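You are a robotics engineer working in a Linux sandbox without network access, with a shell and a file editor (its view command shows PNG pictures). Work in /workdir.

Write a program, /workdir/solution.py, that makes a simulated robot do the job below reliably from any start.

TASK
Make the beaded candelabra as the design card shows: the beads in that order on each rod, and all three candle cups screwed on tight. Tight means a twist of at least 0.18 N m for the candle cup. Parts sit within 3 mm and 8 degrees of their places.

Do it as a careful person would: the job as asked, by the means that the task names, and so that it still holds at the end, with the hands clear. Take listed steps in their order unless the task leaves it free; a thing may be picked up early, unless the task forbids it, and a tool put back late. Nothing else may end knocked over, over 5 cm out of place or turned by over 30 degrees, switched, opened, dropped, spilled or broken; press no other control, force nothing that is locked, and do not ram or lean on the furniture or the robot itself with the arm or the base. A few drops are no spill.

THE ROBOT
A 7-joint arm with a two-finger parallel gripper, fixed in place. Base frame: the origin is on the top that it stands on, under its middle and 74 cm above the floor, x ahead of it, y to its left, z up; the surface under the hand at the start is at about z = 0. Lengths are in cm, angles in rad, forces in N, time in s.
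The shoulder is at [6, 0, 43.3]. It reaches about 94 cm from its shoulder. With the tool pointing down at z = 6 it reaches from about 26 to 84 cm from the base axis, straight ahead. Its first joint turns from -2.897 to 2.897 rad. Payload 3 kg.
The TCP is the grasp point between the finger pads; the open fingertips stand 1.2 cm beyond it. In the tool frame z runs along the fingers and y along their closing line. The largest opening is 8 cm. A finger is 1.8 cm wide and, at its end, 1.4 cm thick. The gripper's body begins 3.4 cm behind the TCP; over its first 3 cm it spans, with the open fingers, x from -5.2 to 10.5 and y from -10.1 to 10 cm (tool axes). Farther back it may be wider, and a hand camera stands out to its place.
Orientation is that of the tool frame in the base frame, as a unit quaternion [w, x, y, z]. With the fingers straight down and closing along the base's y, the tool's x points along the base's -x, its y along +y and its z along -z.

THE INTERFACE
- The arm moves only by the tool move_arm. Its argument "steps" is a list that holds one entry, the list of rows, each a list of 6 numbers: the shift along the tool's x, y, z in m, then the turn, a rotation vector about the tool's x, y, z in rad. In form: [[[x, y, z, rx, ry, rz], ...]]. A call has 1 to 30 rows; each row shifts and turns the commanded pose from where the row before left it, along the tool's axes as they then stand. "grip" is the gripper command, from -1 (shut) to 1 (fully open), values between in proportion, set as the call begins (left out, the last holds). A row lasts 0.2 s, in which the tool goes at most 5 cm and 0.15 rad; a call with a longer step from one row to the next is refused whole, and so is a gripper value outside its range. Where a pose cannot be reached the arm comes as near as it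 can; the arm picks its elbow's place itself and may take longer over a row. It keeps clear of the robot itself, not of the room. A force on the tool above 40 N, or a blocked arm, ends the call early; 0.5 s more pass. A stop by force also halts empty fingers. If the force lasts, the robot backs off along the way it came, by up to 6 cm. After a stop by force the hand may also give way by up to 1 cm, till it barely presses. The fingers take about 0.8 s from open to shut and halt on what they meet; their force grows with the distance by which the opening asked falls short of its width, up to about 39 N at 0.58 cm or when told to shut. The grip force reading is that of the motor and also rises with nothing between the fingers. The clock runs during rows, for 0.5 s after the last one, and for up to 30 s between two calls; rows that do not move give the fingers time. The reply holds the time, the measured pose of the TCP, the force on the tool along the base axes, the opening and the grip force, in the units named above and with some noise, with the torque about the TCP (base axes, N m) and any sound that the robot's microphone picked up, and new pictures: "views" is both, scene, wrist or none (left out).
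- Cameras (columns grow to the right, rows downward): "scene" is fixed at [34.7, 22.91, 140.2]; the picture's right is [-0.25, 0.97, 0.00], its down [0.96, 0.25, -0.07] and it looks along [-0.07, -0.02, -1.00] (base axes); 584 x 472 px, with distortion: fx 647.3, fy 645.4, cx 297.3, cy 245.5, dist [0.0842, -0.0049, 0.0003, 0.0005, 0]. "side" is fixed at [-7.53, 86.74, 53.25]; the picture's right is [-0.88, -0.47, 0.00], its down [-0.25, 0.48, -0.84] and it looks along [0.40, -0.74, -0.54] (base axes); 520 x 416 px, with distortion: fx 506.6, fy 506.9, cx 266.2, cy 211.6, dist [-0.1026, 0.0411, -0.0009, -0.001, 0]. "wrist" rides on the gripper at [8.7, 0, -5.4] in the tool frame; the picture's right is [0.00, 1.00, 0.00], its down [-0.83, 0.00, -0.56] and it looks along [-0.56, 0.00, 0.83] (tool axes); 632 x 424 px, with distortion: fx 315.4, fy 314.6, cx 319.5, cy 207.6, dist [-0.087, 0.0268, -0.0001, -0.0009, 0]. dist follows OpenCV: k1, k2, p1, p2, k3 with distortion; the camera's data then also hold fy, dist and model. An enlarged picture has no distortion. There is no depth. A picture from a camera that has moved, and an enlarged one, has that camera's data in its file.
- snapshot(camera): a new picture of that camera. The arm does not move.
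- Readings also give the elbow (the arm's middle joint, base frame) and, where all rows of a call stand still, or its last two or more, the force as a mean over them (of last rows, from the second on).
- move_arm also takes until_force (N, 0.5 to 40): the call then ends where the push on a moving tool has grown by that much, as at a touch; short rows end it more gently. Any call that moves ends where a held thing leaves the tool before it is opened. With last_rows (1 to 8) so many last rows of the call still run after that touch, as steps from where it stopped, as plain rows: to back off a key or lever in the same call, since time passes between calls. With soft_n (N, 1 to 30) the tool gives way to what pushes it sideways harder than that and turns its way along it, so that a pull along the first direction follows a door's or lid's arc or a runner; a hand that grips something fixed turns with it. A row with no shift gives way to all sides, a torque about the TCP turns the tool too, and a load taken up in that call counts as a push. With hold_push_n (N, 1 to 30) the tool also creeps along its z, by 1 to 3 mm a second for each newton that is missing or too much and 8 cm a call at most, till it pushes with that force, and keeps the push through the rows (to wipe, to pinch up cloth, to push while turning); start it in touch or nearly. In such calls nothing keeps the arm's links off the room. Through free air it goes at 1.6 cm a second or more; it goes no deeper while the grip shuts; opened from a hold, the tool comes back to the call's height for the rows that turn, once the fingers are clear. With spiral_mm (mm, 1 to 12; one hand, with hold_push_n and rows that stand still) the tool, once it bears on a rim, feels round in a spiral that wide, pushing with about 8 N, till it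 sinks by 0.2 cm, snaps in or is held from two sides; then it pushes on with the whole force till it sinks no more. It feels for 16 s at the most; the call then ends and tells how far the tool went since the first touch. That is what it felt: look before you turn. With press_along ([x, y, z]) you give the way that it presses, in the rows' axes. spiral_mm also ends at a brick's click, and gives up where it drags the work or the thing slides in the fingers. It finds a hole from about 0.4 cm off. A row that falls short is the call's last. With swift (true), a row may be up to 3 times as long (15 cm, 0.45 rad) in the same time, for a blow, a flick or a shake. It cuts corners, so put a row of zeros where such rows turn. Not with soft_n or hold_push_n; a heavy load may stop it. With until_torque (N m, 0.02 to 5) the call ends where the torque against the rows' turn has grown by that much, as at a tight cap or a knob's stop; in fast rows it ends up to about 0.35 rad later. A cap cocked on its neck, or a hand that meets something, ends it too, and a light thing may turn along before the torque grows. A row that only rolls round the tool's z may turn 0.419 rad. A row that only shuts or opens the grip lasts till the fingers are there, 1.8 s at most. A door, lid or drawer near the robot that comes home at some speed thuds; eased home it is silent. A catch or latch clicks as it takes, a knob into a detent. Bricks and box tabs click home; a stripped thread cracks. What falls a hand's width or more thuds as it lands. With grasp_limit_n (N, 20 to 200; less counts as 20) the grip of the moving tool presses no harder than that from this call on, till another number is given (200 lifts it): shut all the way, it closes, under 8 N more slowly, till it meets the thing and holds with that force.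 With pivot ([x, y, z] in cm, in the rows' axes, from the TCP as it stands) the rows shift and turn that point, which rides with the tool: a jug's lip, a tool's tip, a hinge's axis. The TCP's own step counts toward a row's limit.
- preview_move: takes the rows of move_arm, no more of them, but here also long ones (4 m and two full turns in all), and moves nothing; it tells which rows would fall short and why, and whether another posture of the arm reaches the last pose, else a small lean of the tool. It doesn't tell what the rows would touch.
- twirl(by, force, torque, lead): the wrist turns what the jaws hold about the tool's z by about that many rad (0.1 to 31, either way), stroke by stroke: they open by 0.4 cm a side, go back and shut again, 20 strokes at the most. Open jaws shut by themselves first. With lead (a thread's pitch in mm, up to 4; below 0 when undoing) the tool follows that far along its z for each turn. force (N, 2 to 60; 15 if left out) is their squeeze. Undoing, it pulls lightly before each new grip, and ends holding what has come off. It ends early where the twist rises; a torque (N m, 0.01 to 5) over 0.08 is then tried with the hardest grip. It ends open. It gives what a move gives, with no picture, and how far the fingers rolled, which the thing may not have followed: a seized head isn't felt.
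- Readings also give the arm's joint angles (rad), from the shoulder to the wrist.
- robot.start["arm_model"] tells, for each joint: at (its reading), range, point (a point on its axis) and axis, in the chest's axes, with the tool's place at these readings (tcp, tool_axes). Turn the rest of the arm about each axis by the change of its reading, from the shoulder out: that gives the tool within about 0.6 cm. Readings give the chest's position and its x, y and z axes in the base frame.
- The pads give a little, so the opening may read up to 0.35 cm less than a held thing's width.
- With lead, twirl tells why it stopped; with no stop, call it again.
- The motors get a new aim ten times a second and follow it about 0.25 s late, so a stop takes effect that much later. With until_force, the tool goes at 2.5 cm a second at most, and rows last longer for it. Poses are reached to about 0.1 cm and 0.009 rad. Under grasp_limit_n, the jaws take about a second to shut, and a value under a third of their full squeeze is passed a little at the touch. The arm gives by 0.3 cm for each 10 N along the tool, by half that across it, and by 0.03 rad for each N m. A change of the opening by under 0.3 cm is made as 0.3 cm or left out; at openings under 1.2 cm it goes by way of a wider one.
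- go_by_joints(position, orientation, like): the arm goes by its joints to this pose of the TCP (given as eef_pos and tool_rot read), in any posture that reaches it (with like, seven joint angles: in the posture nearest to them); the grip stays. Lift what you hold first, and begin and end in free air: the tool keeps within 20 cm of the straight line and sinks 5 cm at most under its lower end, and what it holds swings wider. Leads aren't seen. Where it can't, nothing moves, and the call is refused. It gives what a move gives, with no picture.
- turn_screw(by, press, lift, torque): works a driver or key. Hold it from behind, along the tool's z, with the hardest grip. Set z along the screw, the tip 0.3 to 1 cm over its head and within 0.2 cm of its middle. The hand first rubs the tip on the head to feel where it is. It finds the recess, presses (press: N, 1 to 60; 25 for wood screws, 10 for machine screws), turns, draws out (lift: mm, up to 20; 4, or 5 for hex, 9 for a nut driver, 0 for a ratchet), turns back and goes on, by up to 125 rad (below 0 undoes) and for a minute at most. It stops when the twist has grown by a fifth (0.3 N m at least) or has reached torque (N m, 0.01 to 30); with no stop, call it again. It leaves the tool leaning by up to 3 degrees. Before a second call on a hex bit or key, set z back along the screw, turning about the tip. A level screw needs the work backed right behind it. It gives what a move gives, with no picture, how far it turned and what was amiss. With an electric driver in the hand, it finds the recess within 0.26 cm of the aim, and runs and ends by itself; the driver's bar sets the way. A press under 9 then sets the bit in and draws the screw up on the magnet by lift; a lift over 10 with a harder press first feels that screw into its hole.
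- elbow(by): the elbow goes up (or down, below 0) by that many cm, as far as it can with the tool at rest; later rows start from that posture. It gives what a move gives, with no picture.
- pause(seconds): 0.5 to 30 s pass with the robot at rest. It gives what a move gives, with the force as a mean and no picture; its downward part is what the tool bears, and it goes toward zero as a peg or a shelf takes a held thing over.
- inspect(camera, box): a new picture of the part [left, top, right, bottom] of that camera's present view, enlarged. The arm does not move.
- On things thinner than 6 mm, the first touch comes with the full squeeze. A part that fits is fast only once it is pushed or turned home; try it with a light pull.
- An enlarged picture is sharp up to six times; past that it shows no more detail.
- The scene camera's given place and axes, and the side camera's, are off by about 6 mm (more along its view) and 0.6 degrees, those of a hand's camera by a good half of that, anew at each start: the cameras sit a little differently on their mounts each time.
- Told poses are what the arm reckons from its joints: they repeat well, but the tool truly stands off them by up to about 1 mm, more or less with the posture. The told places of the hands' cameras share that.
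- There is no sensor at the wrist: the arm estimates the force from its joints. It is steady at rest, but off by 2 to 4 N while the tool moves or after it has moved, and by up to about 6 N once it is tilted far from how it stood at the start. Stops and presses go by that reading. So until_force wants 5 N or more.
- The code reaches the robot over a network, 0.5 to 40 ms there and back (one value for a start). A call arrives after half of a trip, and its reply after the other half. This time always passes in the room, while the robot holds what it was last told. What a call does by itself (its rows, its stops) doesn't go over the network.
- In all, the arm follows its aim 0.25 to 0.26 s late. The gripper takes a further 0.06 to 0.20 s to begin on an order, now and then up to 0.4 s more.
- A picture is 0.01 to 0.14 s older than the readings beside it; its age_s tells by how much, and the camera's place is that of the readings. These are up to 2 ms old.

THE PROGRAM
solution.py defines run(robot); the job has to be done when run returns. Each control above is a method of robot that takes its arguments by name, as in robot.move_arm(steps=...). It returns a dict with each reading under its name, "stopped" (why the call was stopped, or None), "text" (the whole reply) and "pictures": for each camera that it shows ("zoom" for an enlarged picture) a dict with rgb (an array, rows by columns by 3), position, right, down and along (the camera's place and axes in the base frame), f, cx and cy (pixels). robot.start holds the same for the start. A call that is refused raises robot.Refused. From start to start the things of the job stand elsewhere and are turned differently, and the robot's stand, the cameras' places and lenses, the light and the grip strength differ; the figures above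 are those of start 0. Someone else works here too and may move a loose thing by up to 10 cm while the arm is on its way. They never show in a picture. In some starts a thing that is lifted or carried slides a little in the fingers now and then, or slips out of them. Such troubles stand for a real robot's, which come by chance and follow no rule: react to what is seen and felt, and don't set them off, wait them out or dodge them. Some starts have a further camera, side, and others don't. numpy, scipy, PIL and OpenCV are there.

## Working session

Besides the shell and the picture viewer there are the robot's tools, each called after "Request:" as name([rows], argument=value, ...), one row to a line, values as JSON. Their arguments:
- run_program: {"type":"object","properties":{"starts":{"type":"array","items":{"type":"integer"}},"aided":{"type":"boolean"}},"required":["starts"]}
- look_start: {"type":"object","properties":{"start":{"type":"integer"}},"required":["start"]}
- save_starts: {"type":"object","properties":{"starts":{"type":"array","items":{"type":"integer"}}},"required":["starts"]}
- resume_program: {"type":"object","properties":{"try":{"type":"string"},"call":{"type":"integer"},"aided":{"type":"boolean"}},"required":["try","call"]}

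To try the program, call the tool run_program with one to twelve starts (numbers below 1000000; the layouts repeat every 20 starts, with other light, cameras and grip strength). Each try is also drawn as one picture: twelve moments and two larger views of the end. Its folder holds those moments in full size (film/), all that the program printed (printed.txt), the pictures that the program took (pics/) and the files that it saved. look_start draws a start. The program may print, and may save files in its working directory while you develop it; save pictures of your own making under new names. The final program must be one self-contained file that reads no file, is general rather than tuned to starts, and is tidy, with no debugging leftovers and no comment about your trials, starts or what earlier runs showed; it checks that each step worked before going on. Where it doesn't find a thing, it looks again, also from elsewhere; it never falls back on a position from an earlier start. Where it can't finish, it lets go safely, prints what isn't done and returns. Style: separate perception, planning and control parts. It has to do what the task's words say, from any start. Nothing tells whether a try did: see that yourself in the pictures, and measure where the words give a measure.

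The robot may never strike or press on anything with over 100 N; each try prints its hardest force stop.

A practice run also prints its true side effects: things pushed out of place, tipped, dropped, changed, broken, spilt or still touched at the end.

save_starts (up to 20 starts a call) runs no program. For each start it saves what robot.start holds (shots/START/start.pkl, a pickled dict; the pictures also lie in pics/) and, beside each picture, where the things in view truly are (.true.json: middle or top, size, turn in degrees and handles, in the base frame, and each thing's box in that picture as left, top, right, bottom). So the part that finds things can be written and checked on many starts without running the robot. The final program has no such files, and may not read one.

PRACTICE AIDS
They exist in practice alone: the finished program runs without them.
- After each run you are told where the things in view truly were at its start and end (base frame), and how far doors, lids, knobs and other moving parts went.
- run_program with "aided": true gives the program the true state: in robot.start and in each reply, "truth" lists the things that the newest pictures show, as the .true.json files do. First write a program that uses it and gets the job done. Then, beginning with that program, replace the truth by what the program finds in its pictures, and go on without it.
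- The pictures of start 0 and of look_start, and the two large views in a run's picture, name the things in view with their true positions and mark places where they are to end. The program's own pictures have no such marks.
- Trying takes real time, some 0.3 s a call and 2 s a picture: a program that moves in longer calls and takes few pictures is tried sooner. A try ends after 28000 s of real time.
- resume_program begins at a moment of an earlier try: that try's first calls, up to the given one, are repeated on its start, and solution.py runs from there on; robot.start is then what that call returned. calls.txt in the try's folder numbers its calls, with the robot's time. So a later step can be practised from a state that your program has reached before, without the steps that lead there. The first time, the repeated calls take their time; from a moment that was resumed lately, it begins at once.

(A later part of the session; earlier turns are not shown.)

```bash
cd /workdir && cat src/50_plans.py
```

```text
BEAD_PITCHES = np.radians([-36, -24, -12, -6, 0, 6, 12, 24, 36])    # how the tool may lean against a hole
CUP_PITCHES = np.radians([-18, -12, -6, 0, 6, 12, 18])
OPENING_MARGIN = 0.45
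HOPELESS = 25.0                         # the cost of a step for which there is no plan
HALF_STROKE = 0.55                      # how far the hand turns either way while it screws a cup on
ROD_VIEWS = np.array([[0, -3.0, 7.5], [0, 1.5, 5.5]])       # where the camera sights a tip, in the tool frame


def pitches_for(kind):
    return CUP_PITCHES if kind == "cup" else BEAD_PITCHES


@dataclass
class Hold:
    """How a part sits between the fingers, in the tool frame. The axis points toward the wrist."""
    kind: str
    centre: np.ndarray
    axis: np.ndarray

    @property
    def threadable(self):
        return angle_between(self.axis, -TOOL_Z) < pitches_for(self.kind)[-1] + 0.12 and abs(self.axis[1]) < 0.35

    @property
    def mouth(self):
        """The lower end of its hole."""
        return self.centre - SHAPES[self.kind].below * self.axis

    @staticmethod
    def pitched(kind, pitch):
        return Hold(kind, 0.7 * TOOL_Z, np.array([np.sin(pitch), 0, -np.cos(pitch)]))

    @staticmethod
    def of(kind, pose, centre, axis):
        axis = axis @ pose.axes
        return Hold(kind, pose.to_tool(centre), -axis if kind != "cup" and axis[2] > 0 else axis)


@dataclass
class Plan:
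    """A pose to come down to from above, and the joint angles with which to set out."""
    pose: Pose
    joints: np.ndarray = None
    cost: float = 0.0
    shift: np.ndarray = None        # for a slide: how far the hand goes on from there


def crowding(room, least, ample):
    """A cost that grows from nothing at ample room and is infinite below the least."""
    return np.where(room < least, np.inf, 3 * ramp(room, ample, least) ** 2)


def posture_costs(world, joints):
    """How awkward rows of joint angles are."""
    margin = np.minimum(joints - JOINT_LOW, JOINT_HIGH - joints)
    return (crowding(margin, 0.02, np.array([0.3, 0.3, 0.3, 0.1, 0.3, 0.2, 0.8])).sum(1) / 2
            + crowding(world.link_room(joints), -1.0, 3.0) + 1.5 * crowding(shoulder_room(joints), 0.0, 3.5)
            + crowding(forward_kinematics(joints).elbows[:, 2], 35, 60)
            + 0.35 * np.abs(joints[:, 2]) + 0.2 * np.abs(joints[:, 4]))


def choose_posture(world, pose, now, refused, height):
    """The best joint angles above a pose from which the arm can sink to it, and their cost."""
    low, high = inverse_kinematics(pose), inverse_kinematics(pose.raised_to(max(height, world.transit_height)))
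    if not len(low) or not len(high):
        return None, np.inf
    change = np.abs(high[:, None] - low)[..., [0, 2, 4, 5, 6]].sum(-1)
    costs = np.min(posture_costs(world, low) + 0.2 * change + np.where(change > 3.5, np.inf, 0), 1)
    costs += 0.5 * posture_costs(world, high) + 0.04 * np.abs(high - now).sum(1)
    for plan in refused:
        if plan.joints is not None and np.linalg.norm(plan.pose.position - pose.position) < 4:
            costs += 1.5 * ramp(np.abs(high - plan.joints)[:, :5].max(1), 1.0, 0.3)
    return high[np.argmin(costs)], costs.min()


def best_plan(world, positions, axes, costs, opening, target, now, refused, height=0.0):
    """The cheapest of many poses, counting the room for the hand and the posture of the arm."""
    for plan in refused:
        near = np.linalg.norm(positions - plan.pose.position, axis=1) < 3
        costs = costs + near * ramp(turn_between(axes, plan.pose.axes), 0.6, 0.15) * (4 if plan.joints is None else 0.7)
    order = np.argsort(costs)
    best, postures, bound = Plan(None, None, np.inf), {}, np.inf
    for batch in np.array_split(order, np.arange(300, len(order), 300)):
        if not costs[batch[0]] < bound:
            break
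        beside, below, by_edge = world.finger_room(positions[batch], axes[batch], opening, target)
        totals = costs[batch] + crowding(beside, 0.08, 0.9) + 0.15 * crowding(below, 0.08, 0.5) + 2 * (by_edge < 0)
        batch, totals = batch[totals < bound], totals[totals < bound]
        if len(batch):
            totals += crowding(world.body_room(positions[batch], axes[batch]), 0.3, 2.2)
        for i in np.argsort(totals):
            if not totals[i] < bound:
                break
            pose = Pose(positions[batch[i]], axes[batch[i]])
            key = np.rint(np.append(pose.axes * 6, pose.position / 4)).astype(int).tobytes()
            if key not in postures:
                postures[key] = choose_posture(world, pose, now, refused, height)
            joints, cost = postures[key]
            if totals[i] + cost < best.cost:
                best = Plan(pose, joints, totals[i] + cost)
            bound = best.cost - 0.3 - 0.7 * min(min(c for _, c in postures.values()), 3)
    return best if best.pose else None


def with_least_slack(world, slacks, planner):
    """The plan that enters the clutter's hull no further than it must."""
    for slack in slacks:
        plan = planner(world.with_slack(slack))
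        if plan:
            return replace(plan, cost=plan.cost + 2 * slack)
    return None


def grasp_frames(part):
    """Tool axes that close on a part across its hole or, where it lies on its side, any way."""
    level = unit(np.cross(part.axis, UP)) if part.axis[2] < 0.9995 else TOOL_X
    spin = np.radians(np.arange(0, 360, 5))
    closing = turn(np.outer(spin, part.axis)) @ level
    if part.kind in ("teal", "green") and part.axis[2] < 0.9:
        closing = np.concatenate([closing, turn(np.outer(spin[::2], UP)) @ level])
    if part.kind == "blue" and part.axis[2] < 0.35:
        closing = np.concatenate([closing, [part.axis, -part.axis]])
    closing = closing[np.abs(closing[:, 2]) < 0.45]
    steepest = unit(closing * closing[:, 2:] - UP)
    along_hole = np.arctan2(np.cross(steepest, closing) @ part.axis, -steepest @ part.axis)
    leans = np.column_stack([np.tile(np.radians(np.arange(-55, 56, 5)), (len(closing), 1)), along_hole])[..., None]
    z = np.cos(leans) * steepest[:, None] + np.sin(leans) * np.cross(closing, steepest)[:, None]
    y = np.broadcast_to(closing[:, None], z.shape)
    frames = np.stack([np.cross(y, z), y, z], -1).reshape(-1, 3, 3)
    return frames[frames[:, 2, 2] < -0.5]


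def grasp_opening(kind):
    return 2 * (max(SHAPES[kind].radius, SHAPES[kind].above) + OPENING_MARGIN)


def plan_grasp(world, part, onward, now, refused, like=None):
    """The best way to grip a part: at best so that it can be threaded at once, at the costs `onward`."""
    shape, axes, pitches = SHAPES[part.kind], grasp_frames(part), pitches_for(part.kind)
    held = part.axis @ axes
    if part.kind != "cup":
        held *= -np.sign(held[:, 2:] + 1e-9)
    pitch, skew = np.arctan2(held[:, 0], -held[:, 2]), np.abs(held[:, 1])
    direct = (np.abs(pitch) < pitches[-1] + 0.05) & (skew < 0.1)
    rights_itself = (pitch > np.radians(-42)) & (pitch < np.radians(66)) & (skew < 0.25)
    detour = np.where(rights_itself, 4, 9) if part.axis[2] < 0.9995 else 7
    costs = np.where(direct, np.interp(pitch, pitches, onward - onward.min()), detour) + 5 * np.minimum(pitch ** 2, 0.5)
    costs += 6 * (skew > 0.7)
    costs += 1.5 * (1 + axes[:, 2, 2]) + 8 * axes[:, 2, 1] ** 2
    costs += ramp(pitch, -0.15, -0.5) * direct      # leaning that way hides the hole from the camera
    if like:
        costs += np.minimum(4 * turn_between(axes, like.axes), 1.5)
    if part.kind == "cup":
        contacts = np.zeros((1, 3))
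        costs[np.abs(pitch) > 0.55] = np.inf
    else:
        depths = [d for d in (0.35, 0.6, 0.75, 0.85, 0.95) if d + shape.above > 1.25]
        contacts = np.array([[x, 0, z] for x in (0, -0.3, 0.3, -0.55, 0.55) for z in depths])
    positions = part.centre + 0.6 * part.axis * (part.kind == "cup") - np.einsum("nij,cj->nci", axes, contacts)
    costs = costs[:, None] + 5 * contacts[:, 0] ** 2 + 0.6 * (contacts[:, 2] - contacts[:, 2].min())
    costs += 3 * (contacts[:, 2] > 0.9)
    return with_least_slack(world, (0, 0.8, 2, 4), lambda roomier: best_plan(
        roomier, positions.reshape(-1, 3), np.repeat(axes, len(contacts), 0), costs.ravel(),
        grasp_opening(part.kind), part, now, refused))


def grasp_cost(world, part, now):
    """How awkward it would be to grip a bead that lay so."""
    plan = plan_grasp(world, part, np.zeros(len(BEAD_PITCHES)), now, [])
    return min(plan.cost, HOPELESS) if plan else HOPELESS


def headings(count):
    """Level unit vectors, evenly all the way round."""
    return turn(np.outer(np.arange(count) * 2 * np.pi / count, UP)) @ TOOL_X


def all_round(axes, step):
    """Tool axes turned about the upright in steps of so many degrees."""
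    return (turn(np.outer(np.radians(np.arange(0, 360, step)), UP))[:, None] @ axes).reshape(-1, 3, 3)


def leaning(pitches):
    return DOWN @ turn(np.outer(pitches, TOOL_Y))


def plan_look(world, point, now, refused):
    """A pose at the height of transit in which the tool points at a place."""
    axes = all_round(leaning(np.radians([0, 15, -15, 30, -30])), 20)
    positions = point + axes[..., 2] * (world.transit_height + 1 - point[2]) / axes[:, 2:, 2]
    return best_plan(world.with_slack(2), positions, axes, 10 * (1 + axes[:, 2, 2]), 4.0, None, now, refused)


def slide_goals(world, part, now):
    """The shifts along which a bead is free to slide, each with the cost of gripping it at their end."""
    shape, level = SHAPES[part.kind], world.floor(part.centre, -0.3)
    room, goals = min(world.distance(part.centre[None])[0], shape.widest + 0.3), []
    for shift in np.concatenate([length * headings(16) for length in (3.0, 6.0)]):
        track = part.centre + np.linspace(0.3, 1, 6)[:, None] * shift
        floors = world.floor(track, 0.9)
        if world.distance(track).min() >= room and floors.max() <= level and floors[-1] == world.floor(track[-1], -1):
            end = Part(part.kind, np.append(track[-1, :2], floors[-1] + shape.below))
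            goals.append((shift, grasp_cost(world, end, now) + 0.2 * np.linalg.norm(shift)))
    return sorted(goals, key=lambda goal: goal[1])[:8]


def plan_slide(world, part, goals, now, refused):
    """The pose in which the shut fingers bear on a bead, with the shift that takes it to a better place."""
    leans = np.radians([[roll, pitch, 0] for roll in (0, 12, -12, 24, -24) for pitch in range(-50, 51, 10)])
    axes = all_round(DOWN @ turn(leans), 15)
    lowest = FINGER_REACH * TOOL_Z - np.sign(axes[:, 2].round(1)) * [0.9, 1.4, 0]
    positions = part.centre + SHAPES[part.kind].depth(part.axis[2]) * UP - np.einsum("nij,nj->ni", axes, lowest)

    def cheapest(roomier):
        plans = []
        for shift, cost in goals:
            costs = (cost + 15 * (1 + axes[:, 2, 2]) + crowding(roomier.body_room(positions + shift, axes), 0.3, 2.2)
                     + crowding(roomier.finger_room(positions + shift, axes, 0.0)[0], 0.08, 0.9))
            plan = best_plan(roomier, positions, axes, costs, 0.0, None, now, refused)
            if plan and len(inverse_kinematics(plan.pose.moved(shift))):
                plans.append(replace(plan, shift=shift))
        return min(plans, key=lambda plan: plan.cost, default=None)

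    return with_least_slack(world, (0, 0.8, 2), cheapest)


def upright_frames(hold, step):
    """Tool axes, all the way round, with which a held part stands upright."""
    return all_round(DOWN @ turn_onto(hold.axis, -TOOL_Z), step)


def sweep_costs(world, positions, axes):
    """The cost of the room that the hand has at both ends of a screwing stroke."""
    return sum(crowding(world.body_room(positions, turn(side * 1.1 * HALF_STROKE * UP) @ axes), 0.3, 2.2) / 2
               for side in (-1, 1))


def plan_threading(world, rod, hold, now, refused):
    """The pose in which to let go of a part on a rod."""
    deepest = min(rod.bare - 0.15, 2.6) if hold.kind != "cup" else rod.bare
    depths = np.array([d for d in (deepest, 1.8, 1.1) if d <= deepest])
    axes = upright_frames(hold, 7.5)
    positions = (rod.tip - axes @ hold.mouth)[:, None] - depths[:, None] * UP
    costs = np.tile(0.6 * (deepest - depths), len(axes))
    for tip in ROD_VIEWS:
        costs += np.repeat(crowding(world.body_room(rod.tip - axes @ tip, axes), 0.3, 1.5), len(depths))
    positions, axes = positions.reshape(-1, 3), np.repeat(axes, len(depths), 0)
    if hold.kind == "cup":
        costs += sweep_costs(world, positions, axes)
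    return best_plan(world, positions, axes, costs, grasp_opening(hold.kind), rod, now, refused,
                     rod.tip[2] + ROD_VIEWS[0, 2])


def onward_costs(world, rod, now, refused):
    """For each pitch at which the rod's next part may be held: the cost of threading it."""
    kind = rod.top_part.kind
    plans = [plan_threading(world, rod, Hold.pitched(kind, pitch), now, refused) for pitch in pitches_for(kind)]
    return np.array([min(plan.cost, HOPELESS) if plan else HOPELESS for plan in plans])


def plan_turning(world, rod, grip, now, refused):
    """The pose about which the hand turns to screw a cup on."""
    axes = all_round(leaning(CUP_PITCHES), 10)
    positions = np.tile(rod.top_part.centre + grip.height * UP, (len(axes), 1))
    costs = 30 * (1 + axes[:, 2, 2]) + sweep_costs(world, positions, axes)
    return best_plan(world, positions, axes, costs, grip.opening, rod, now, refused)


def free_spots(world, near, count):
    """Level places on or near the mats with room round them, the best first."""
    xy = GRID[::8, ::8].reshape(-1, 2)
    xy = xy[(world.floor(xy, 3.0) == world.floor(xy, -3.0)) & (world.floor(xy, 12.0) > 0)]
    spots = np.column_stack([xy, world.floor(xy)])
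    ring = np.concatenate([r * spread_directions(24)[:12] for r in (1.0, 4.0, 8.0)]) + UP
    reach = np.linalg.norm(xy - SHOULDER[:2], axis=1)
    costs = (3 * np.mean(ramp(world.distance(spots[:, None] + ring), 4, 0), 1) + 3 * ramp(np.abs(reach - 44), 8, 30)
             + crowding(world.distance(spots + UP), 3.0, 4.0) + 0.015 * np.linalg.norm(xy - near[:2], axis=1)
             + 0.7 * (spots[:, 2] == 0) + 9 * (spots[:, 2] > MAT_TOP))
    chosen = []
    while len(chosen) < count and costs.min() < np.inf:
        chosen.append((spots[np.argmin(costs)], costs.min()))
        costs[np.linalg.norm(spots - chosen[-1][0], axis=1) < 5] = np.inf
    return chosen


def plan_set_down(world, hold, near, now, refused):
    """The pose in which to put a part on a free spot: upright or else lying so that the next grip can right it."""
    frames = np.concatenate([all_round(leaning(np.radians(np.arange(-30, 56, 2.5))), 15), upright_frames(hold, 15)])
    shape, axes = SHAPES[hold.kind], frames @ hold.axis
    tilt = axis_gap(hold.kind, axes, UP)
    fingertips = (finger_points(3.0) @ np.swapaxes(frames, 1, 2))[..., 2].min(1)
    offsets = -frames @ hold.centre
    offsets[:, 2] = np.maximum(offsets[:, 2] + shape.depth(axes[:, 2]), 0.12 - fingertips)
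    spots = free_spots(world, near, 6)

    def cheapest(costs_at):
        return best_plan(world, np.concatenate([spot + offsets for spot, _ in spots]),
                         np.tile(frames, (len(spots), 1, 1)),
                         np.concatenate([costs_at(spot) + cost + 1 + frames[:, 2, 2] for spot, cost in spots]),
                         grasp_opening(hold.kind), None, now, refused)

    def standing(_):
        return np.where(tilt < 0.38, 25 * tilt ** 2, np.inf)

    def lying(spot):
        ways = headings(12)[:6]
        regrip = np.array([grasp_cost(world, Part(hold.kind, spot + shape.widest * UP, axis=way), now)
                           if hold.kind == "blue" else 0.0 for way in ways])
        return regrip[np.argmax(np.abs(axes @ ways.T), 1)] + 4 * np.abs(np.pi / 2 - tilt)

    return cheapest(standing) or cheapest(lying) if spots else None


def path_clearance(world, positions, axes):
    """The least room that the hand and a load in it have along a path."""
    return np.min([world.body_room(positions, axes), *world.finger_room(positions, axes, 4.0),
                   world.distance(positions + 2 * axes[..., 2])])


def nearest_posture(pose, like):
    joints = inverse_kinematics(pose, 240)
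    return joints[np.argmin(np.sum((joints - like) ** 2, 1))] if len(joints) else None


def joint_path(stops, step):
    """Joint angles from the first stop through the others, with no joint turning more than a step between two."""
    legs = zip(stops, stops[1:])
    return np.concatenate([np.linspace(a, b, int(np.abs(b - a).max() / step) + 2)[1:] for a, b in legs])


def posture_above(pose, joints, height):
    """The joint angles after a straight rise to a height, or None if the arm cannot follow all the way."""
    for level in np.append(np.arange(pose.position[2], height, 3.0)[1:], height):
        joints = nearest_posture(pose.raised_to(level), joints)
        if joints is None or shoulder_room(joints[None])[0] < -0.5:
            return None
    return joints


def plan_transit(world, start, now, goal, joints):
    """The poses above start and goal between which the joints can turn freely, and the angles on the way."""
    best = None
    for rise, unfold in ((0, 0), (0, 0.25), (3, 0), (3, 0.45), (6, 0), (6, 0.25), (10, 0), (14, 0), (18, 0)):
        height = world.transit_height + rise
        first, last = posture_above(start, now, height), posture_above(goal, joints, height)
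        if first is None or last is None:
            continue
        stops = [(first + last) / 2 - unfold * np.eye(7)[3]] * bool(unfold) + [last]
        path = joint_path([first, *stops], 0.1)
        positions, axes = forward_kinematics(path)[:2]
        over_base = world.base.outside(positions[:, :2]) < 18
        room = min(path_clearance(world, positions, axes), world.link_room(path).min() + 1.5,
                   shoulder_room(path).min() + 0.5,
                   np.min(positions[over_base, 2] - world.transit_height + 3.5, initial=9))
        if best is None or room > best[0] + 0.3:
            best = room, start.raised_to(height), goal.raised_to(height), stops
        if room > 2.4:
            break
    return best[1:] if best else (start.raised_to(world.transit_height), goal, [joints])


def survey_poses():
    """Two arcs of places from which the hand camera sees the whole table."""
    arcs = [(a, 22, 0, 14) for a in range(-80, 101, 15)] + [(a, 46, np.pi, 19) for a in range(100, -81, -20)]
    for azimuth, reach, facing, pitch in arcs:
        heading = turn(UP * np.radians(azimuth))
        axes = heading @ turn(UP * facing) @ turn(TOOL_Y * np.radians(pitch)) @ DOWN
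        yield Pose(SHOULDER + heading @ [reach, 0, -1.3] - axes @ CAMERA_PLACE, axes)
```

```bash
cd /workdir && sed -n 1,260p src/70_job.py
```

```text
ALL_AXES = spread_directions(500)
SURE_SPOT, SURE_PART, SURE_STACKED, SURE_ROD = 0.45, 0.8, 1.0, 0.2      # least scores at which a thing counts as seen
PROBES = 0.13 * np.array([[0, 0, 0], [1, 0, 0], [-1, 0, 0], [0, 1, 0], [0, -1, 0]])     # where to feel for a hole
SLIDE_ABOVE = {"gold": 9, "purple": 9, "blue": 40, "teal": 40, "green": 40}     # grasp costs; flat beads slide best
SEAT_TORQUE, LEAST_TORQUE, AIMED_TORQUE = 0.2, 0.3, 0.36        # in N m; 0.18 counts as tight
FULL_TURN = 2 * np.pi * CUP_TRAVEL / THREAD_PITCH
MOST_SETBACKS, MOST_STROKES = 16, 45


class Job:
    def __init__(self, robot):
        self.arm = Arm(robot)
        self.camera = Camera(self.arm)
        self.world = self.hold = self.plan = None
        self.rods = [Rod(name, design, np.array([0, 0, tip]))
                     for name, design, tip in zip(("first outer", "middle", "second outer"), DESIGN, ROD_TIPS)]
        self.trouble = []       # places where a part was not found or not got
        self.refused = []       # plans that have failed; without joint angles where the pose itself was at fault
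        self.unchecked = None   # a rod that may have got a part which has not been seen on it

    # ---------------------------------------------------------------- the order of work

    def work(self):
        """Beads first, then cups; the outer rods before the middle one, which is taller."""
        rods = [self.rods[i] for i in (0, 2, 1)]
        for _ in range(MOST_SETBACKS):
            try:
                self.let_go()
                self.survey()
                if self.unchecked:
                    self.count_top_part(self.unchecked)
                    self.unchecked = None
                for rod in rods:
                    while rod.beads < len(rod.design):
                        self.add_part(rod)
                for rod in rods:
                    if not rod.has_cup:
                        self.add_part(rod)
                    if not rod.tight:
                        self.tighten(rod)
                return
            except (Setback, ValueError) as setback:
                print("Setback:", setback)
                self.give_up_plan()

    def left_to_do(self):
        for rod in self.rods:
            if rod.beads < len(rod.design):
                yield f"the {rod.name} rod lacks the beads {', '.join(rod.design[rod.beads:])}"
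            if not rod.tight:
                yield f"the cup of the {rod.name} rod is not {'tight' if rod.has_cup else 'on'}"

    def let_go(self):
        """Puts down what is held and lifts the empty hand clear."""
        for _ in range(3):
            if self.arm.holding and self.hold:
                try:
                    self.set_down()
                except (Setback, ValueError) as setback:
                    print("Setback:", setback)
                    self.give_up_plan()
        if self.arm.shut:
            self.arm.open(self.arm.reading["finger_gap"] + 1)
        self.hold = None
        self.arm.move(self.arm.aim.raised_to(ROD_TIPS[1] + 7))
        self.leave_shoulder()
        self.arm.move(self.arm.aim.raised_to(30))

    # ---------------------------------------------------------------- getting about

    def check_hold(self):
        if self.hold and not self.arm.holding:
            kind, self.hold = self.hold.kind, None
            raise Setback(f"the {kind} part has left the fingers")

    def go(self, pose):
        """A straight move through free air, which feels its way where it is low."""
        low = min(pose.position[2], self.arm.aim.position[2]) < self.world.transit_height - 0.5
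        arrived = self.arm.move(pose, 2.0, **({"until_force": BUMP_N} if low else {}))
        self.check_hold()
        if not arrived:
            raise Setback("the hand was stopped on its way: " + self.arm.reading["stopped"])

    def lift(self, height=0.0):
        """Goes straight up to the height of transit, feeling its way at first."""
        self.go(self.arm.aim.moved(2.5 * UP))
        self.arm.move(self.arm.aim.raised_to(max(height, self.world.transit_height)))
        self.check_hold()

    def leave_shoulder(self):
        """Moves a lifted hand outward if the wrist is so near the shoulder that the joints may not turn freely."""
        if shoulder_room(self.arm.joints[None])[0] < 1.5:
            outward = unit((self.arm.aim.position - SHOULDER) * [1, 1, 0])
            self.arm.move(self.arm.aim.moved(3 * outward), until_force=BUMP_N)

    def come_to(self, plan, pose):
        """Brings the hand to a pose from which a plan's pose is in reach. Tells whether it could."""
        arm = self.arm
        if np.linalg.norm((pose.position - arm.aim.position)[:2]) < 10 and turn_between(pose.axes, arm.aim.axes) < 0.45:
            share = np.linspace(0, 1, 8)[1:, None]
            spin = Rotation.from_matrix(arm.aim.axes.T @ pose.axes).as_rotvec()
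            room = path_clearance(self.world, arm.aim.position + share * (pose.position - arm.aim.position),
                                  arm.aim.axes @ turn(share * spin))
            if room > 0.3 and arm.can_reach(pose, plan.pose):
                self.go(pose)
                return True
        first, last, stops = plan_transit(self.world, arm.aim, arm.joints, pose, plan.joints)
        arm.move(first)
        self.leave_shoulder()
        self.check_hold()
        arrived = arm.swing(last, stops)
        self.check_hold()
        if not arrived or not arm.can_reach(pose, plan.pose):
            return False
        self.go(pose)
        return True

    def approach(self, planner, station):
        """Plans and goes to the plan's station; plans anew where the arm cannot follow. Returns the pose planned."""
        for _ in range(8):
            self.plan = planner(self.arm.joints, self.refused)
            if self.plan is None:
                break
            if self.come_to(self.plan, station(self.plan.pose)):
                return self.plan.pose
            self.refused.append(self.plan)
        return None

    def give_up_plan(self):
        """Makes the planner shun the pose that it chose last."""
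        if self.plan:
            self.refused.append(Plan(self.plan.pose))

    def look_at(self, point, radius, kind):
        """An enlarged picture from where the hand is or, if the place is out of its view, from above."""
        if self.camera.box(point, radius) is None:
            self.approach(partial(plan_look, self.world, point), lambda pose: pose)
        return self.camera.zoom(point, radius, kind)

    # ---------------------------------------------------------------- finding things

    def survey(self):
        """Looks over the whole table and makes a new model of it."""
        self.arm.open(8)
        pictures = []
        for pose in survey_poses():
            joints = inverse_kinematics(pose)
            if self.arm.swing(pose, [joints[np.argmin(np.abs(joints[:, [2, 4]]).sum(1))]]):
                pictures.append(self.camera.picture())
        if len(pictures) < 10:
            raise Setback("the arm could not look over the table")
        self.world = self.interpret(pictures)

    def interpret(self, pictures):
        camera = self.camera
        camera.palette = Palette([p["rgb"] for p in pictures])
        camera.mount, points = calibrate(pictures, camera.palette)
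        survey = Survey([View(p, camera.mount) for p in pictures], camera.palette)
        felts = find_slabs(survey, FELT_SIZE, MAT_TOP, 2)
        base, = find_slabs(survey, BASE_SIZE, BASE_TOP, 1, felts)
        if self.world and base.along @ self.world.base.along < 0:
            base.yaw += np.pi
        for rod, place in zip(self.rods, ROD_PLACES):
            rod.tip[:2] = base.centre + place * base.along
        card = find_card(points)
        parts = self.likely_parts(find_parts(survey, base, felts, card))
        mats = [replace(felt, size=MAT_SIZE) for felt in felts]
        return World(base, mats, card, map_clutter(survey, [base, *felts], parts, card), parts, self.rods)

    def troubles_at(self, part):
        return sum(np.linalg.norm((part.centre - place)[:2]) < 1.5 for place in self.trouble)

    def likely_parts(self, spots):
        """The clear spots, and as many doubtful ones as it takes to make up the numbers."""
        wanted = [kind for rod in self.rods for kind in rod.design[rod.beads:] + ("cup",) * (not rod.has_cup)]
        parts = []
        for spot in spots:
            lacking = sum(p.kind == spot.kind for p in parts) < wanted.count(spot.kind)
            if spot.score > SURE_SPOT or lacking and not self.troubles_at(spot):
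                parts.append(spot)
        return parts

    def examine(self, part, evidence):
        """Takes one more close picture of a part and finds its pose on the last two."""
        span = 0.4 if evidence else 0.9
        evidence.append(self.look_at(part.centre, SHAPES[part.kind].widest + span + 0.5, part.kind))
        fit = fit_part(part.kind, evidence[-2:], part.centre, ALL_AXES[:None if part.kind == "cup" else 250], span)
        if fit.score < SURE_PART:
            raise Setback(f"the {part.kind} part is not where it was")
        part.centre, part.axis = fit.centre, fit.axis if part.kind == "cup" else fit.axis * np.sign(fit.axis[2])
        upright = angle_between(part.axis, UP) < 0.12
        if upright:
            part.axis = UP
        (low, high), seen = self.world.resting_heights(part), part.centre[2]
        if seen < high + 0.35:
            height = (low if seen < (low + high) / 2 else high) if upright else np.clip(seen, low, high)
            part.centre = triangulate(fit.sightings, height)

    def examine_hold(self):
        """Finds how the held part sits now."""
        hold, pose = self.hold, self.arm.pose
        centre, axis = pose.to_base(hold.centre), pose.axes @ hold.axis
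        evidence = [self.camera.zoom(centre, SHAPES[hold.kind].widest + 0.9, hold.kind)]
        self.check_hold()
        fit = fit_part(hold.kind, evidence, centre, ALL_AXES[angle_between(ALL_AXES, axis) < 1.6], 0.6, axis)
        if fit.score < SURE_PART:
            raise Setback(f"the {hold.kind} part cannot be made out between the fingers")
        self.hold = Hold.of(hold.kind, self.arm.pose, fit.centre_near(centre), fit.axis)

    def find_tip(self, rod, axes):
        """A rod's tip as sighted from two sides, or None if it does not stand out from there."""
        sightings = []
        for view, span in zip(ROD_VIEWS, (0.7, 0.35)):
            if sightings:
                self.go(Pose(rod.tip - axes @ view, axes))
            sighting, score = fit_rod(self.camera.zoom(rod.tip - 0.6 * UP, span + 1.1), rod, span)
            if score < SURE_ROD:
                return None
            sightings.append(sighting)
            tip = triangulate(sightings, rod.tip[2], 1.0)
            rod.tip[:2] = tip[:2]
        return tip

    # ---------------------------------------------------------------- taking and leaving

    def fetch(self, rod):
        """Ends holding the rod's next part so that it can go on the rod."""
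        kind = rod.top_part.kind
        parts = [p for p in self.world.parts if p.kind == kind]
        if not parts:
            raise Setback(f"no {kind} part is to be seen")
        part = min(parts, key=lambda p: 30 * self.troubles_at(p) + self.world.base.outside(p.centre[:2]))
        onward = onward_costs(self.world, rod, self.arm.joints, self.refused)
        for last_chance in (False, False, False, False, True):
            try:
                self.pick(part, onward)
            except Setback:
                self.trouble.append(part.centre)
                raise
            self.examine_hold()
            if self.hold.threadable:
                plan = plan_threading(self.world, rod, self.hold, self.arm.joints, self.refused)
                if plan and (last_chance or plan.cost < onward.min() + 6):
                    return
            part = self.set_down()
        raise Setback(f"the {kind} part cannot be held so that it goes on the {rod.name} rod")

    def glance(self, part, onward):
        """Looks at a part from the height of transit. Returns the pictures taken."""
        world, evidence = self.world, []

        def planner(now, refused):
            return plan_grasp(world, part, onward, now, refused) or plan_look(world, part.centre, now, refused)

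        self.arm.open(grasp_opening(part.kind))
        self.approach(planner, lambda pose: pose.drawn_back_to(world.transit_height))
        self.examine(part, evidence)
        return evidence

    def close_in(self, part, onward, evidence):
```

```bash
cd /workdir && sed -n 260,500p src/70_job.py; cat dev/debug.py
```

```text
    def close_in(self, part, onward, evidence):
        """Looks at a part from close by and ends just above the grasp that it returns, if there is one."""
        def planner(now, refused):
            return plan_grasp(self.world, part, onward, now, refused, self.arm.aim)

        self.arm.open(grasp_opening(part.kind))
        for _ in range(4):
            if not self.approach(planner, lambda pose: pose.moved(4.5 * UP)):
                break
            self.examine(part, evidence)
            plan = planner(self.arm.joints, self.refused)
            if plan and turn_between(plan.pose.axes, self.arm.aim.axes) < 0.2:
                return plan.pose
        return None

    def grip(self, part, grasp):
        """Sinks to a grasp and shuts the fingers. Tells whether they came up with the part."""
        arm, closing = self.arm, grasp.axes[:, 1]
        way = unit(UP - closing * closing[2])
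        if not arm.creep(grasp, way, (3.2, 1.1, 0.0)):
            arm.move(arm.aim.moved(0.1 * way))
        hold = Hold.of(part.kind, arm.pose, part.centre, part.axis)
        if np.linalg.norm(arm.pose.position - grasp.position) < 0.5 and hold.centre[2] < FINGER_REACH - 0.12:
            arm.close()
            hold.centre[1] = 0
            arm.move(arm.aim.moved(1.5 * way), 0.5)
            if arm.holding:
                self.hold = hold
                self.world.parts.remove(part)
                self.lift()
                return True
            arm.open(grasp_opening(part.kind))
        self.give_up_plan()
        arm.move(arm.aim.moved(4 * way))
        return False

    def slide(self, part, worth):
        """Draws a bead under the fingertips to a better place, if that costs less than it is worth."""
        arm, world = self.arm, self.world.without(part)
        goals = slide_goals(world, part, arm.joints)

        def planner(now, refused):
            plan = plan_slide(world, part, goals, now, refused)
            return plan if plan and plan.cost < worth else None

        touch = self.approach(planner, lambda pose: pose.moved(3 * UP))
        if touch is None:
            return False
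        arm.open(0)
        arm.creep(touch, UP, (1.1, 0.0))
        start = arm.pose.position
        arm.move(arm.aim.moved(self.plan.shift), 0.25, hold_push_n=SLIDE_N, press_along=(-UP @ touch.axes).tolist())
        place = part.centre + arm.pose.position - start
        part.centre, part.axis = np.append(place[:2], world.floor(place) + SHAPES[part.kind].below), UP
        arm.move(arm.aim.moved(UP), 0.5)
        self.lift()
        return True

    def pick(self, part, onward):
        """Takes a part up. A bead that is hard to grip where it lies is first slid to a better place."""
        misses = slides = 0
        while misses < 3:
            evidence = self.glance(part, onward)
            plan = plan_grasp(self.world, part, onward, self.arm.joints, self.refused)
            cost = plan.cost if plan and misses < 2 else np.inf
            if cost > SLIDE_ABOVE.get(part.kind, np.inf) and slides < 2 and self.slide(part, cost - 2):
                slides += 1
                continue
            grasp = self.close_in(part, onward, evidence)
            if grasp and self.grip(part, grasp):
                return
            misses += 1 if plan else 3
        raise Setback(f"the fingers do not get hold of the {part.kind} part")

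    def set_down(self):
        """Puts the held part on a free spot and returns it as a loose part."""
        arm, hold = self.arm, self.hold
        place = self.approach(partial(plan_set_down, self.world, hold, arm.aim.position),
                              lambda pose: pose.moved(3 * UP))
        if place is None:
            raise Setback(f"there is no way to put the {hold.kind} part down")
        arm.creep(place, UP, (1.1, 0.0))
        self.check_hold()
        centre = arm.pose.to_base(hold.centre)
        part = Part(hold.kind, np.append(centre[:2], self.world.floor(centre) + SHAPES[hold.kind].below))
        self.release(hold.kind)
        self.world.parts.append(part)
        return part

    def release(self, kind, height=0.0):
        self.arm.open(grasp_opening(kind) + 0.3)
        self.hold = None
        self.lift(height)

    # ---------------------------------------------------------------- at the rods

    def line_up(self, rod):
        """Measures the rod and the held part. Returns the pose with the hole on the tip, and the depth to go."""
        for _ in range(4):
            end = self.approach(partial(plan_threading, self.world, rod, self.hold),
                                lambda pose: Pose(rod.tip - pose.axes @ ROD_VIEWS[0], pose.axes))
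            if end is None:
                raise Setback(f"there is no way to reach the {rod.name} rod")
            depth, tip = rod.tip[2] - end.to_base(self.hold.mouth)[2], self.find_tip(rod, end.axes)
            if tip is None:
                self.give_up_plan()
                continue
            self.examine_hold()
            if not self.hold.threadable:
                raise Setback(f"the {self.hold.kind} part has turned in the fingers")
            if angle_between(end.axes @ self.hold.axis, UP) < 0.12:
                axes = turn_onto(end.axes @ self.hold.axis, UP) @ end.axes
                return Pose(tip - axes @ self.hold.mouth, axes), depth
        raise Setback(f"the {self.hold.kind} part cannot be lined up with the {rod.name} rod")

    def put_on_rod(self, rod):
        """Lowers the held part till the rod is so deep in its hole that it stays on."""
        arm, enough = self.arm, 0.3 if self.hold.kind == "cup" else 0.5
        for _ in range(3):
            onto, depth = self.line_up(rod)
            for probe in PROBES @ onto.axes.T * [1, 1, 0]:
                self.go(onto.moved(probe + 2.5 * UP))
                arm.creep(onto.moved(probe), UP, (1.5, 0.5, -depth))
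                self.check_hold()
                if onto.position[2] - arm.pose.position[2] > enough:
                    return
            self.go(arm.aim.moved(4 * UP))
            self.give_up_plan()
        raise Setback(f"the {self.hold.kind} part does not go on the {rod.name} rod")

    def see_top_part(self, rod):
        """The rod's next bead, or its cup, if it is seen upright in its place."""
        part = rod.top_part
        fit = fit_part(part.kind, [self.look_at(part.centre, SHAPES[part.kind].widest + 0.8, part.kind)],
                       part.centre, UP[None], 0.5)
        if fit.score > SURE_STACKED and abs(fit.centre[2] - part.centre[2]) < 0.7:
            return Part(part.kind, triangulate(fit.sightings, part.centre[2]), fit.score, fit.axis)
        return None

    def count_top_part(self, rod):
        part = self.see_top_part(rod)
        if part and part.kind == "cup":
            rod.has_cup = True
        elif part:
            rod.beads += 1
        return bool(part)

    def add_part(self, rod):
        """Threads the rod's next bead or, after the last, starts its cup on the thread."""
        kind = rod.top_part.kind
        self.fetch(rod)
        self.unchecked = rod
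        self.put_on_rod(rod)
        if kind == "cup":
            self.hold, self.unchecked, rod.has_cup = None, None, True
            rod.turned += self.arm.screw(HALF_STROKE)
        self.release(kind, rod.tip[2] + 6)
        if kind != "cup" and not self.count_top_part(rod):
            raise Setback(f"the {kind} bead is not to be seen on the {rod.name} rod")
        self.unchecked = None
        self.refused = [plan for plan in self.refused if plan.joints is not None][-6:]

    # ---------------------------------------------------------------- screwing the cups on

    def reach_cup(self, rod):
        """Lowers the open fingers round the rod's cup. Returns the grip and the pose about which they turn."""
        arm = self.arm
        for grip in [BY_RIM] * 3 * bool(rod.seated) + [BY_SOCKET] * 5:      # the rim gives more leverage
            arm.open(grip.opening + 0.3)
            pose = self.approach(partial(plan_turning, self.world, rod, grip), lambda pose: pose.moved(4.5 * UP))
            if pose is None:
                continue
            cup = self.see_top_part(rod)
            if cup is None:
                rod.has_cup, rod.seated, self.unchecked = False, False, rod
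                raise Setback(f"the cup is not to be seen on the {rod.name} rod")
            rod.tip[:2] = cup.centre[:2]
            middle = Pose(cup.centre + grip.height * UP, pose.axes)
            if arm.can_reach(middle, *self.stroke(middle)) and arm.creep(middle, UP, (3.0, 0.0)):
                return grip, arm.aim
            self.refused.append(self.plan)
            self.lift()
        raise Setback(f"there is no room to turn the {rod.name} cup")

    @staticmethod
    def stroke(middle):
        return middle.spun(-HALF_STROKE), middle.spun(HALF_STROKE)

    def turn_cup(self, rod, grip, middle):
        """One stroke: with a light grip till the cup meets the beads, then with the hardest."""
        arm, (first, last) = self.arm, self.stroke(middle)
        arm.move(first, angle=FAST_TURN, until_force=BUMP_N)
        idle = np.mean([arm.twist_after(0.03) for _ in range(5)]) if rod.seated else None
        start, pull = arm.aim, -arm.pose.position
        arm.close(HARD_GRIP_N if rod.seated else LIGHT_GRIP_N)
        pull += arm.pose.position
        if not arm.holding:
            raise Setback(f"the {rod.name} cup is not between the fingers")
        if rod.seated:
            twist = arm.wring(turn_between(start.axes, last.axes), AIMED_TORQUE, idle)
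            rod.stiff_strokes += twist > SEAT_TORQUE
            rod.tight = twist > LEAST_TORQUE or rod.stiff_strokes > 3       # a weak grip slips short of the aim
        else:
            arm.screw(turn_between(start.axes, last.axes), until_torque=SEAT_TORQUE)
        rod.turned += turn_between(start.axes, arm.aim.axes)
        rod.seated |= rod.turned > FULL_TURN - (4 if "torque" in (arm.reading["stopped"] or "") else 0)
        pull += arm.pose.position
        arm.open(grip.opening)
        middle.position[:2] += 0.6 * (pull - arm.pose.position)[:2]     # the cup draws the hand onto its axis

    def tighten(self, rod):
        arm, middle = self.arm, None
        for _ in range(MOST_STROKES):
            if middle is None:
                (grip, middle), posture, seated = self.reach_cup(rod), arm.joints, rod.seated
            self.turn_cup(rod, grip, middle)
            drifted = np.abs(arm.joints - posture)[:6].max() > 0.8
            if rod.tight:
                self.lift(rod.tip[2] + 7)
                return
            if rod.seated != seated or drifted or not arm.can_reach(*self.stroke(middle)):
                self.go(arm.aim.moved(3.5 * UP))
                middle = None
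        raise Setback(f"the {rod.name} cup does not get tight")


def run(robot):
    job = Job(robot)
    job.work()
    try:
        job.let_go()
    except Setback as setback:
        print("Setback:", setback)
    undone = list(job.left_to_do())
    print("Not done: " + "; ".join(undone) if undone else "The candelabra is complete.")


# ---- development only ----
import pickle, time, functools, traceback
np.set_printoptions(precision=2, suppress=True, linewidth=200)
DBG = dict(n=0, calls=0, job=None)
def say(*a):
    j = DBG['job']; print('[%d %.0fs]' % (DBG['calls'], j.arm.reading['clock']), *a)
def wrap(owner, name, after=None, before=None):
    f = owner[name] if isinstance(owner, dict) else getattr(owner, name)
    def g(*a, **k):
        pre = before(*a, **k) if before else None
        t = time.process_time(); r = f(*a, **k); DBG['dt'] = time.process_time() - t; DBG['pre'] = pre
        if after: after(r, *a, **k)
        return r
    if isinstance(owner, dict): owner[name] = g
    else: setattr(owner, name, g)
G = globals()
def keep(tag, **d):
    DBG['n'] += 1; name = 'd%03d_%s.pkl' % (DBG['n'], tag); pickle.dump(d, open(name, 'wb')); return name[:4]
def pack(e):
    v = e.view; return dict(origin=v.origin, axes=v.axes, focal=v.focal, centre=v.centre, png=cv2.imencode('.jpg', v.rgb, [1, 97, cv2.IMWRITE_JPEG_SAMPLING_FACTOR, 0x111111])[1])
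def _fit(r, kind, ev, guess, axes, span, likely=None):
    j = DBG['job']
    n = keep('fit', kind=kind, views=[pack(e) for e in ev], guess=guess, axes=axes, span=span, cast=j.camera.palette.cast, centre=r.centre, axis=r.axis, sightings=r.sightings, pose=(j.arm.pose.position, j.arm.pose.axes), held=j.arm.holding, gap=j.arm.reading['finger_gap'], score=r.score)
    say(n, 'fit', kind, 'n%d' % len(ev), 'c', r.centre, 'd', r.centre - guess, 'ax', r.axis, 'sc %.2f' % r.score, '%.1fs' % DBG['dt'])
wrap(G, 'fit_part', _fit)
def _rod(r, e, rod, span):
    n = keep('rod', views=[pack(e)], tip=rod.tip.copy(), beads=rod.beads, design=rod.design, span=span, found=r[0][1])
    say(n, 'rod', triangulate([r[0]], rod.tip[2], 1.), 'sc %.2f' % r[1], 'free', triangulate([DBG.get('ls', r[0]), r[0]], None, 1.) if span < .5 else ''); DBG['ls'] = r[0]
wrap(G, 'fit_rod', _rod)
def _plan(name):
    def h(r, world, *a, **k):
        if DBG.get('quiet'): return
        if r is None: say(name, 'NONE', '%.1fs' % DBG['dt']); return
        A = r.pose.axes
        say(name, r.pose.position, 'yaw %.0f pitch %.0f roll %.0f' % tuple(np.degrees([np.arctan2(-A[0, 1], A[1, 1]), np.arcsin(A[2, 0]), np.arcsin(A[2, 1])])), 'cost %.1f' % r.cost, 'q', r.joints.round(1), '%.1fs' % DBG['dt'])
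    wrap(G, name, h)
for _n in ('plan_grasp', 'plan_threading', 'plan_set_down', 'plan_look', 'plan_turning', 'plan_slide'): _plan(_n)
def _hold(r, j):
    say('hold', j.hold.centre, j.hold.axis, 'was', DBG['pre'].centre, DBG['pre'].axis, 'gap', j.arm.reading['finger_gap'])
wrap(Job, 'examine_hold', _hold, lambda j: j.hold)
def _creep(r, arm, goal, way, halts):
    say('creep', r, 'left', arm.pose.position - goal.position, 'of %.2f' % halts[-1], 'F', arm.reading['ft_force'], 'tilt %.3f' % turn_between(arm.pose.axes, goal.axes))
wrap(Arm, 'creep', _creep)
wrap(Job, 'turn_cup', lambda r, j, rod, g, m: say('stroke %.1f' % rod.turned, rod.seated, rod.tight, m.position, j.arm.joints.round(1), 'F', DBG.get('F')))
wrap(Arm, 'screw', lambda r, arm, *a, **k: DBG.update(F=(arm.reading['ft_force'], arm.reading['moment'][2], arm.reading['gripper_force'], (arm.reading['stopped'] or '')[17:35])))
wrap(Arm, 'twist_after', lambda r, arm, a: DBG.setdefault('tw', []).append(r))
wrap(Arm, 'wring', lambda r, arm, a, t, idle: (say('WRING %.2f' % r, 'idle %.2f' % idle, np.array(DBG['tw']) - idle), DBG['tw'].clear()))
wrap(G, 'grasp_cost', lambda r, *a: DBG.update(quiet=0), lambda *a: DBG.update(quiet=1))
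wrap(Job, 'slide', lambda r, j, p, w: say('SLID', r, 'worth %.1f' % w, DBG.pop('from'), '->', p.centre), lambda j, p, w: DBG.update({'from': p.centre.copy()}))
wrap(Job, 'fetch', before=lambda j, rod: say('==== fetch', rod.top_part.kind, rod.name))
wrap(G, 'onward_costs', lambda r, *a: (DBG.update(quiet=0), say('onward', r.round(1))), lambda *a: DBG.update(quiet=1))
def _int(r, j, pics):
    say('base', r.base.centre, '%.1f' % np.degrees(r.base.yaw), 'sc %.2f' % r.base.score, 'mount', j.camera.mount, ' '.join('%s(%.0f,%.0f)%.2f' % (p.kind, *p.centre[:2], p.score) for p in r.parts), '%.1fs' % DBG['dt'])
wrap(Job, 'interpret', _int, lambda j, pics: keep('survey', pics=[dict(p) for p in pics]))
class Spy:
    def __init__(s, r): s.r = r; s.start = r.start; s.Refused = r.Refused
    def __getattr__(s, n):
        def f(**k):
            try: r = getattr(s.r, n)(**k)
            except s.r.Refused as e:
                DBG['calls'] += 1; say('REFUSED', n, str(e)[:200]); raise
            DBG['calls'] += 1
            odd = [t for t in r['text'].split('\n') if not t.startswith(('clock', 'eef_pos', 'tool_rot', 'ft_force', 'moment', 'finger_gap', 'gripper_force', 'joint', 'elbow', 'chest', 'mean force', 'every row', 'fingers rolled', 'strokes', 'stops so far', 'hardest press'))]
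            if n not in ('snapshot', 'inspect', 'twirl') and odd and 'changed by as much' not in odd[0] and 'torque grew' not in odd[0]: say('!!', n, r.get('eef_pos'), r.get('ft_force'), r.get('finger_gap'), [o[:230] for o in odd])
            return r
        return f
wrap(Job, '__init__', lambda r, j, robot: DBG.update(job=j))
_print = print
def print(*a):
    if a[0] == 'Setback:':
        _print('[%d %.0fs]' % (DBG['calls'], DBG['job'].arm.reading['clock']), end=' ')
        if not isinstance(a[1], Setback): _print(traceback.format_exc())
    _print(*a)
_run = run
def run(robot):
    try: _run(Spy(robot))
    except Exception: print(traceback.format_exc())
    print(' ' * 2000 + 'END')
```

View /workdir/start0/pics/000_side.png

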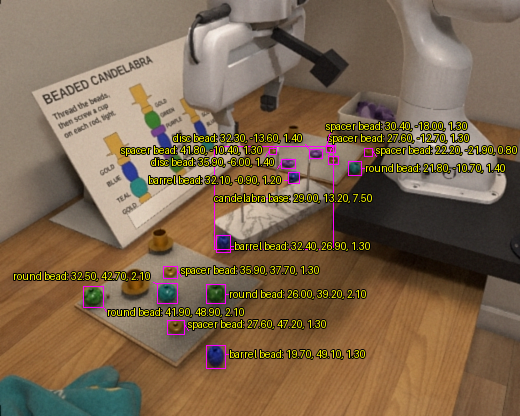

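```bash
cd /workdir && cat dev/t16.py dev/t15.py dev/t17.py dev/worlds.py dev/mall.sh dev/S.py; ls runs | tail -20
```

```text
from S import *
out=[]
for l in map(int,sys.argv[1:]):
    w=L(f'../tmp/w{l}.pkl'); o=w['ortho'].copy(); c=w['clutter']
    o[c>=27]=(0.55*o[c>=27]+[110,0,0]).astype(np.uint8)
    m=(c>0)&(c<27); o[m]=(0.6*o[m]+np.outer(np.minimum(c[m],15)/15,[0,0,100])).astype(np.uint8)
    cd=w['card']
    if cd:
        e=np.abs((GRID-cd.foot)@cd.back)<.2; o[e&(cd.beside(GRID)<0)]=(0,255,0)
    r=np.linalg.norm(GRID-SHOULDER[:2],axis=-1); o[np.abs(r-60)<.2]=255
    o=cv2.resize(o[::-1,::-1],None,fx=.5,fy=.5,interpolation=cv2.INTER_AREA); cv2.putText(o,str(l),(5,20),0,.7,(255,255,0),2); out.append(o)
cv2.imwrite('../tmp/a.png',np.vstack([np.hstack(out[i:i+5]) for i in range(0,len(out),5)])[...,::-1])
from t12 import *
def rep(run,k,n,q0,gp,yaw,pitch,qg,rods=None):
    j=world_of(run,k); w=j.world
    if rods: rods(j.rods)
    d=load(run,n); start=Pose(*d['pose']); now=nearest_posture(start,np.array(q0)); print('start',start.position,now)
    g=Pose(np.array(gp),turn(UP*np.radians(yaw))@DOWN@turn(TOOL_Y*np.radians(pitch)))
    print('pitch',np.degrees(np.arcsin(g.axes[2,0])))
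    first,last,stops=plan_transit(w,start,now,g,np.array(qg)); print(first.position,last.position,stops)
    q1=posture_above(start,now,first.position[2]); print('first',q1)
    path=joint_path([q1,*stops],0.8); print(np.hstack([path,forward_kinematics(path)[0]]))
    print(vars(w.card))
    for rise in (0,3,6,10,14,18):
        h=w.transit_height+rise; a,b=posture_above(start,now,h),posture_above(g,np.array(qg),h)
        if a is None or b is None: print(rise,a,b); continue
        path=joint_path([a,b],.1); P,A=forward_kinematics(path)[:2]
        print(rise,a,b,'clear %.1f link %.1f sh %.1f'%(path_clearance(w,P,A),w.link_room(path).min(),shoulder_room(path).min()))
    return j
rep('027_start36',0,14,[-0.7,0.4,0.2,2.2,0.1,0.6,0.8],[33.6,4.5,19],-37,11,[-0.1,-0.1,0.3,3.,0.4,0.4,0.4])
from S import *
import S
class R: start=dict(tool_rot=[0,0,1,0],eef_pos=[0,0,0])
def world_of(run,k):
    f=f'/workdir/tmp/W_{run}_{k}.pkl'
    if not os.path.exists(f):
        j=Job(R); keep={}; mc=S.map_clutter
        def spy(*a): keep['c']=mc(*a); return keep['c']
        S.map_clutter=spy; w=j.interpret(L(sorted(glob.glob(f'/workdir/runs/{run}/d*_survey.pkl'))[k])['pics']); S.map_clutter=mc
        pickle.dump((w.base,w.mats,w.card,keep['c'],w.parts,w.rods),open(f,'wb'))
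    return World(*L(f))
if __name__=='__main__':
  for run,c,ax in (('027_start33',[41.57,28.36,2.3],[0.09,-0.6,0.79]),('027_start39',[25.08,18.84,2.3],[0,-.63,.78])):
    w=world_of(run,-1)
    for r in w.rods: r.beads=len(r.design); r.has_cup=r.name!='middle'
    p=min(w.parts,key=lambda p:np.linalg.norm(p.centre-c)); w.parts=[p]; p.centre=np.array(c); p.axis=unit(ax)
    A=grasp_frames(p); held=p.axis@A; pitch=np.degrees(np.arctan2(held[:,0],-held[:,2]))
    P=p.centre+.6*p.axis+0*A[:,0]; body=w.body_room(P,A); fr=w.finger_room(P,A,grasp_opening('cup'),p)
    ok=(body>.3)&(fr[0]>.08)&(fr[1]>.08)
    print(run,[r.tip for r in w.rods],len(A),ok.sum())
    for lo in range(0,80,10):
        m=(np.abs(pitch)>=lo)&(np.abs(pitch)<lo+10)
        if m.any(): print(lo,m.sum(),(m&ok).sum(),'best body %.1f'%body[m].max(),'ik',sum(choose_posture(w,Pose(P[i],A[i]),np.zeros(7),[],0)[1]<99 for i in np.flatnonzero(m&ok)[:40]))
from S import *
from multiprocessing import Pool
def pics(s):
    if s in (0,2,4,6,8,13,15,17): return [v for v in L(f'../runs/004_start{s}/survey.pkl') if v['cam']=='wrist']
    return L('../runs/%s_start%d/d001_survey.pkl'%('009' if s==5 else '011',s))['pics']
class R: start=L('../shots/4/start.pkl')
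def make(s):
    j=Job(R); keep={}
    g=sys.modules["S"].__dict__; mc=g['map_clutter']
    def spy(sv,*a):
        keep['c']=mc(sv,*a); 
        acc=np.zeros(GRID.shape[:2]+(3,),np.float32); cnt=np.zeros(GRID.shape[:2],np.float32)+1e-6
        for v in sv.views:
            px,sh=sv.plane(v,0.8); w=sh*(v.origin[2]**2/(np.sum((GRID-v.origin[:2])**2,-1)+v.origin[2]**2))**12
            acc+=cv2.remap(v.rgb,px,None,cv2.INTER_LINEAR)*w[...,None]; cnt+=w
        keep['o']=(acc/cnt[...,None]).astype(np.uint8); return keep['c']
    g['map_clutter']=spy
    w=j.interpret(pics(s)); g['map_clutter']=mc
    pickle.dump(dict(base=w.base,mats=w.mats,card=w.card,clutter=keep['c'],parts=w.parts,rods=w.rods,ortho=keep['o'],mount=j.camera.mount),open(f'/workdir/tmp/w{s}.pkl','wb'))
if __name__=='__main__':
    cv2.setNumThreads(1)
    with Pool(os.cpu_count()) as p: p.map(make,[int(a) for a in sys.argv[1:]] or range(20))
cd /workdir/dev; export OMP_NUM_THREADS=1 OPENBLAS_NUM_THREADS=1
rm -f ../tmp/m_*.txt; echo "$@" | tr ' ' '\n' | xargs -P2 -I{} sh -c 'timeout 280 python3 mock.py {} > ../tmp/m_{}.txt 2>&1'
for l in "$@"; do cat ../tmp/m_$l.txt; done | cut -c1-170 | awk '/===/{delete seen} !/plan_grasp/ || !(seen[substr($0,1,28)]++)'
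import glob,pickle,time,sys,os
for _f in sorted(glob.glob('/workdir/src/*.py')): exec(compile(open(_f).read(),_f,'exec'))
np.set_printoptions(precision=3,suppress=True,linewidth=170)
def draw(e,con):
    im=e.view.rgb[:,:,::-1].copy(); p,n,w,_=con
    for (x,y),k in zip(p[0],np.atleast_2d(w)[0]):
        if k>0.002: cv2.circle(im,(int(x*16),int(y*16)),16,(0,0,255),-1,cv2.LINE_AA,4)
    return im
def mont(ims,nc,sc=1,out='/workdir/tmp/a.png'):
    ims=[cv2.resize(i,None,fx=sc,fy=sc,interpolation=cv2.INTER_AREA) for i in ims]
    H=max(i.shape[0] for i in ims); W=max(i.shape[1] for i in ims); M=np.zeros(((len(ims)+nc-1)//nc*H,nc*W,3),np.uint8)
    for k,i in enumerate(ims): M[k//nc*H:k//nc*H+i.shape[0],k%nc*W:k%nc*W+i.shape[1]]=i if i.ndim==3 else i[...,None]
    cv2.imwrite(out,M)
def L(f): return pickle.load(open(f,'rb'))
023_start29
023_start35
024_start18
024_start8
026_start13
026_start17
026_start2
027_start23
027_start27
027_start30
027_start31
027_start32
027_start33
027_start34
027_start36
027_start37
027_start38
027_start39
027_start42
028_start31
```

```bash
cd /workdir/dev && python3 t16.py 0 1 2 3 4 5 6 7 8 9 10 11 12 13 14 15 16 17 18 19
```

```text
(no output)
```

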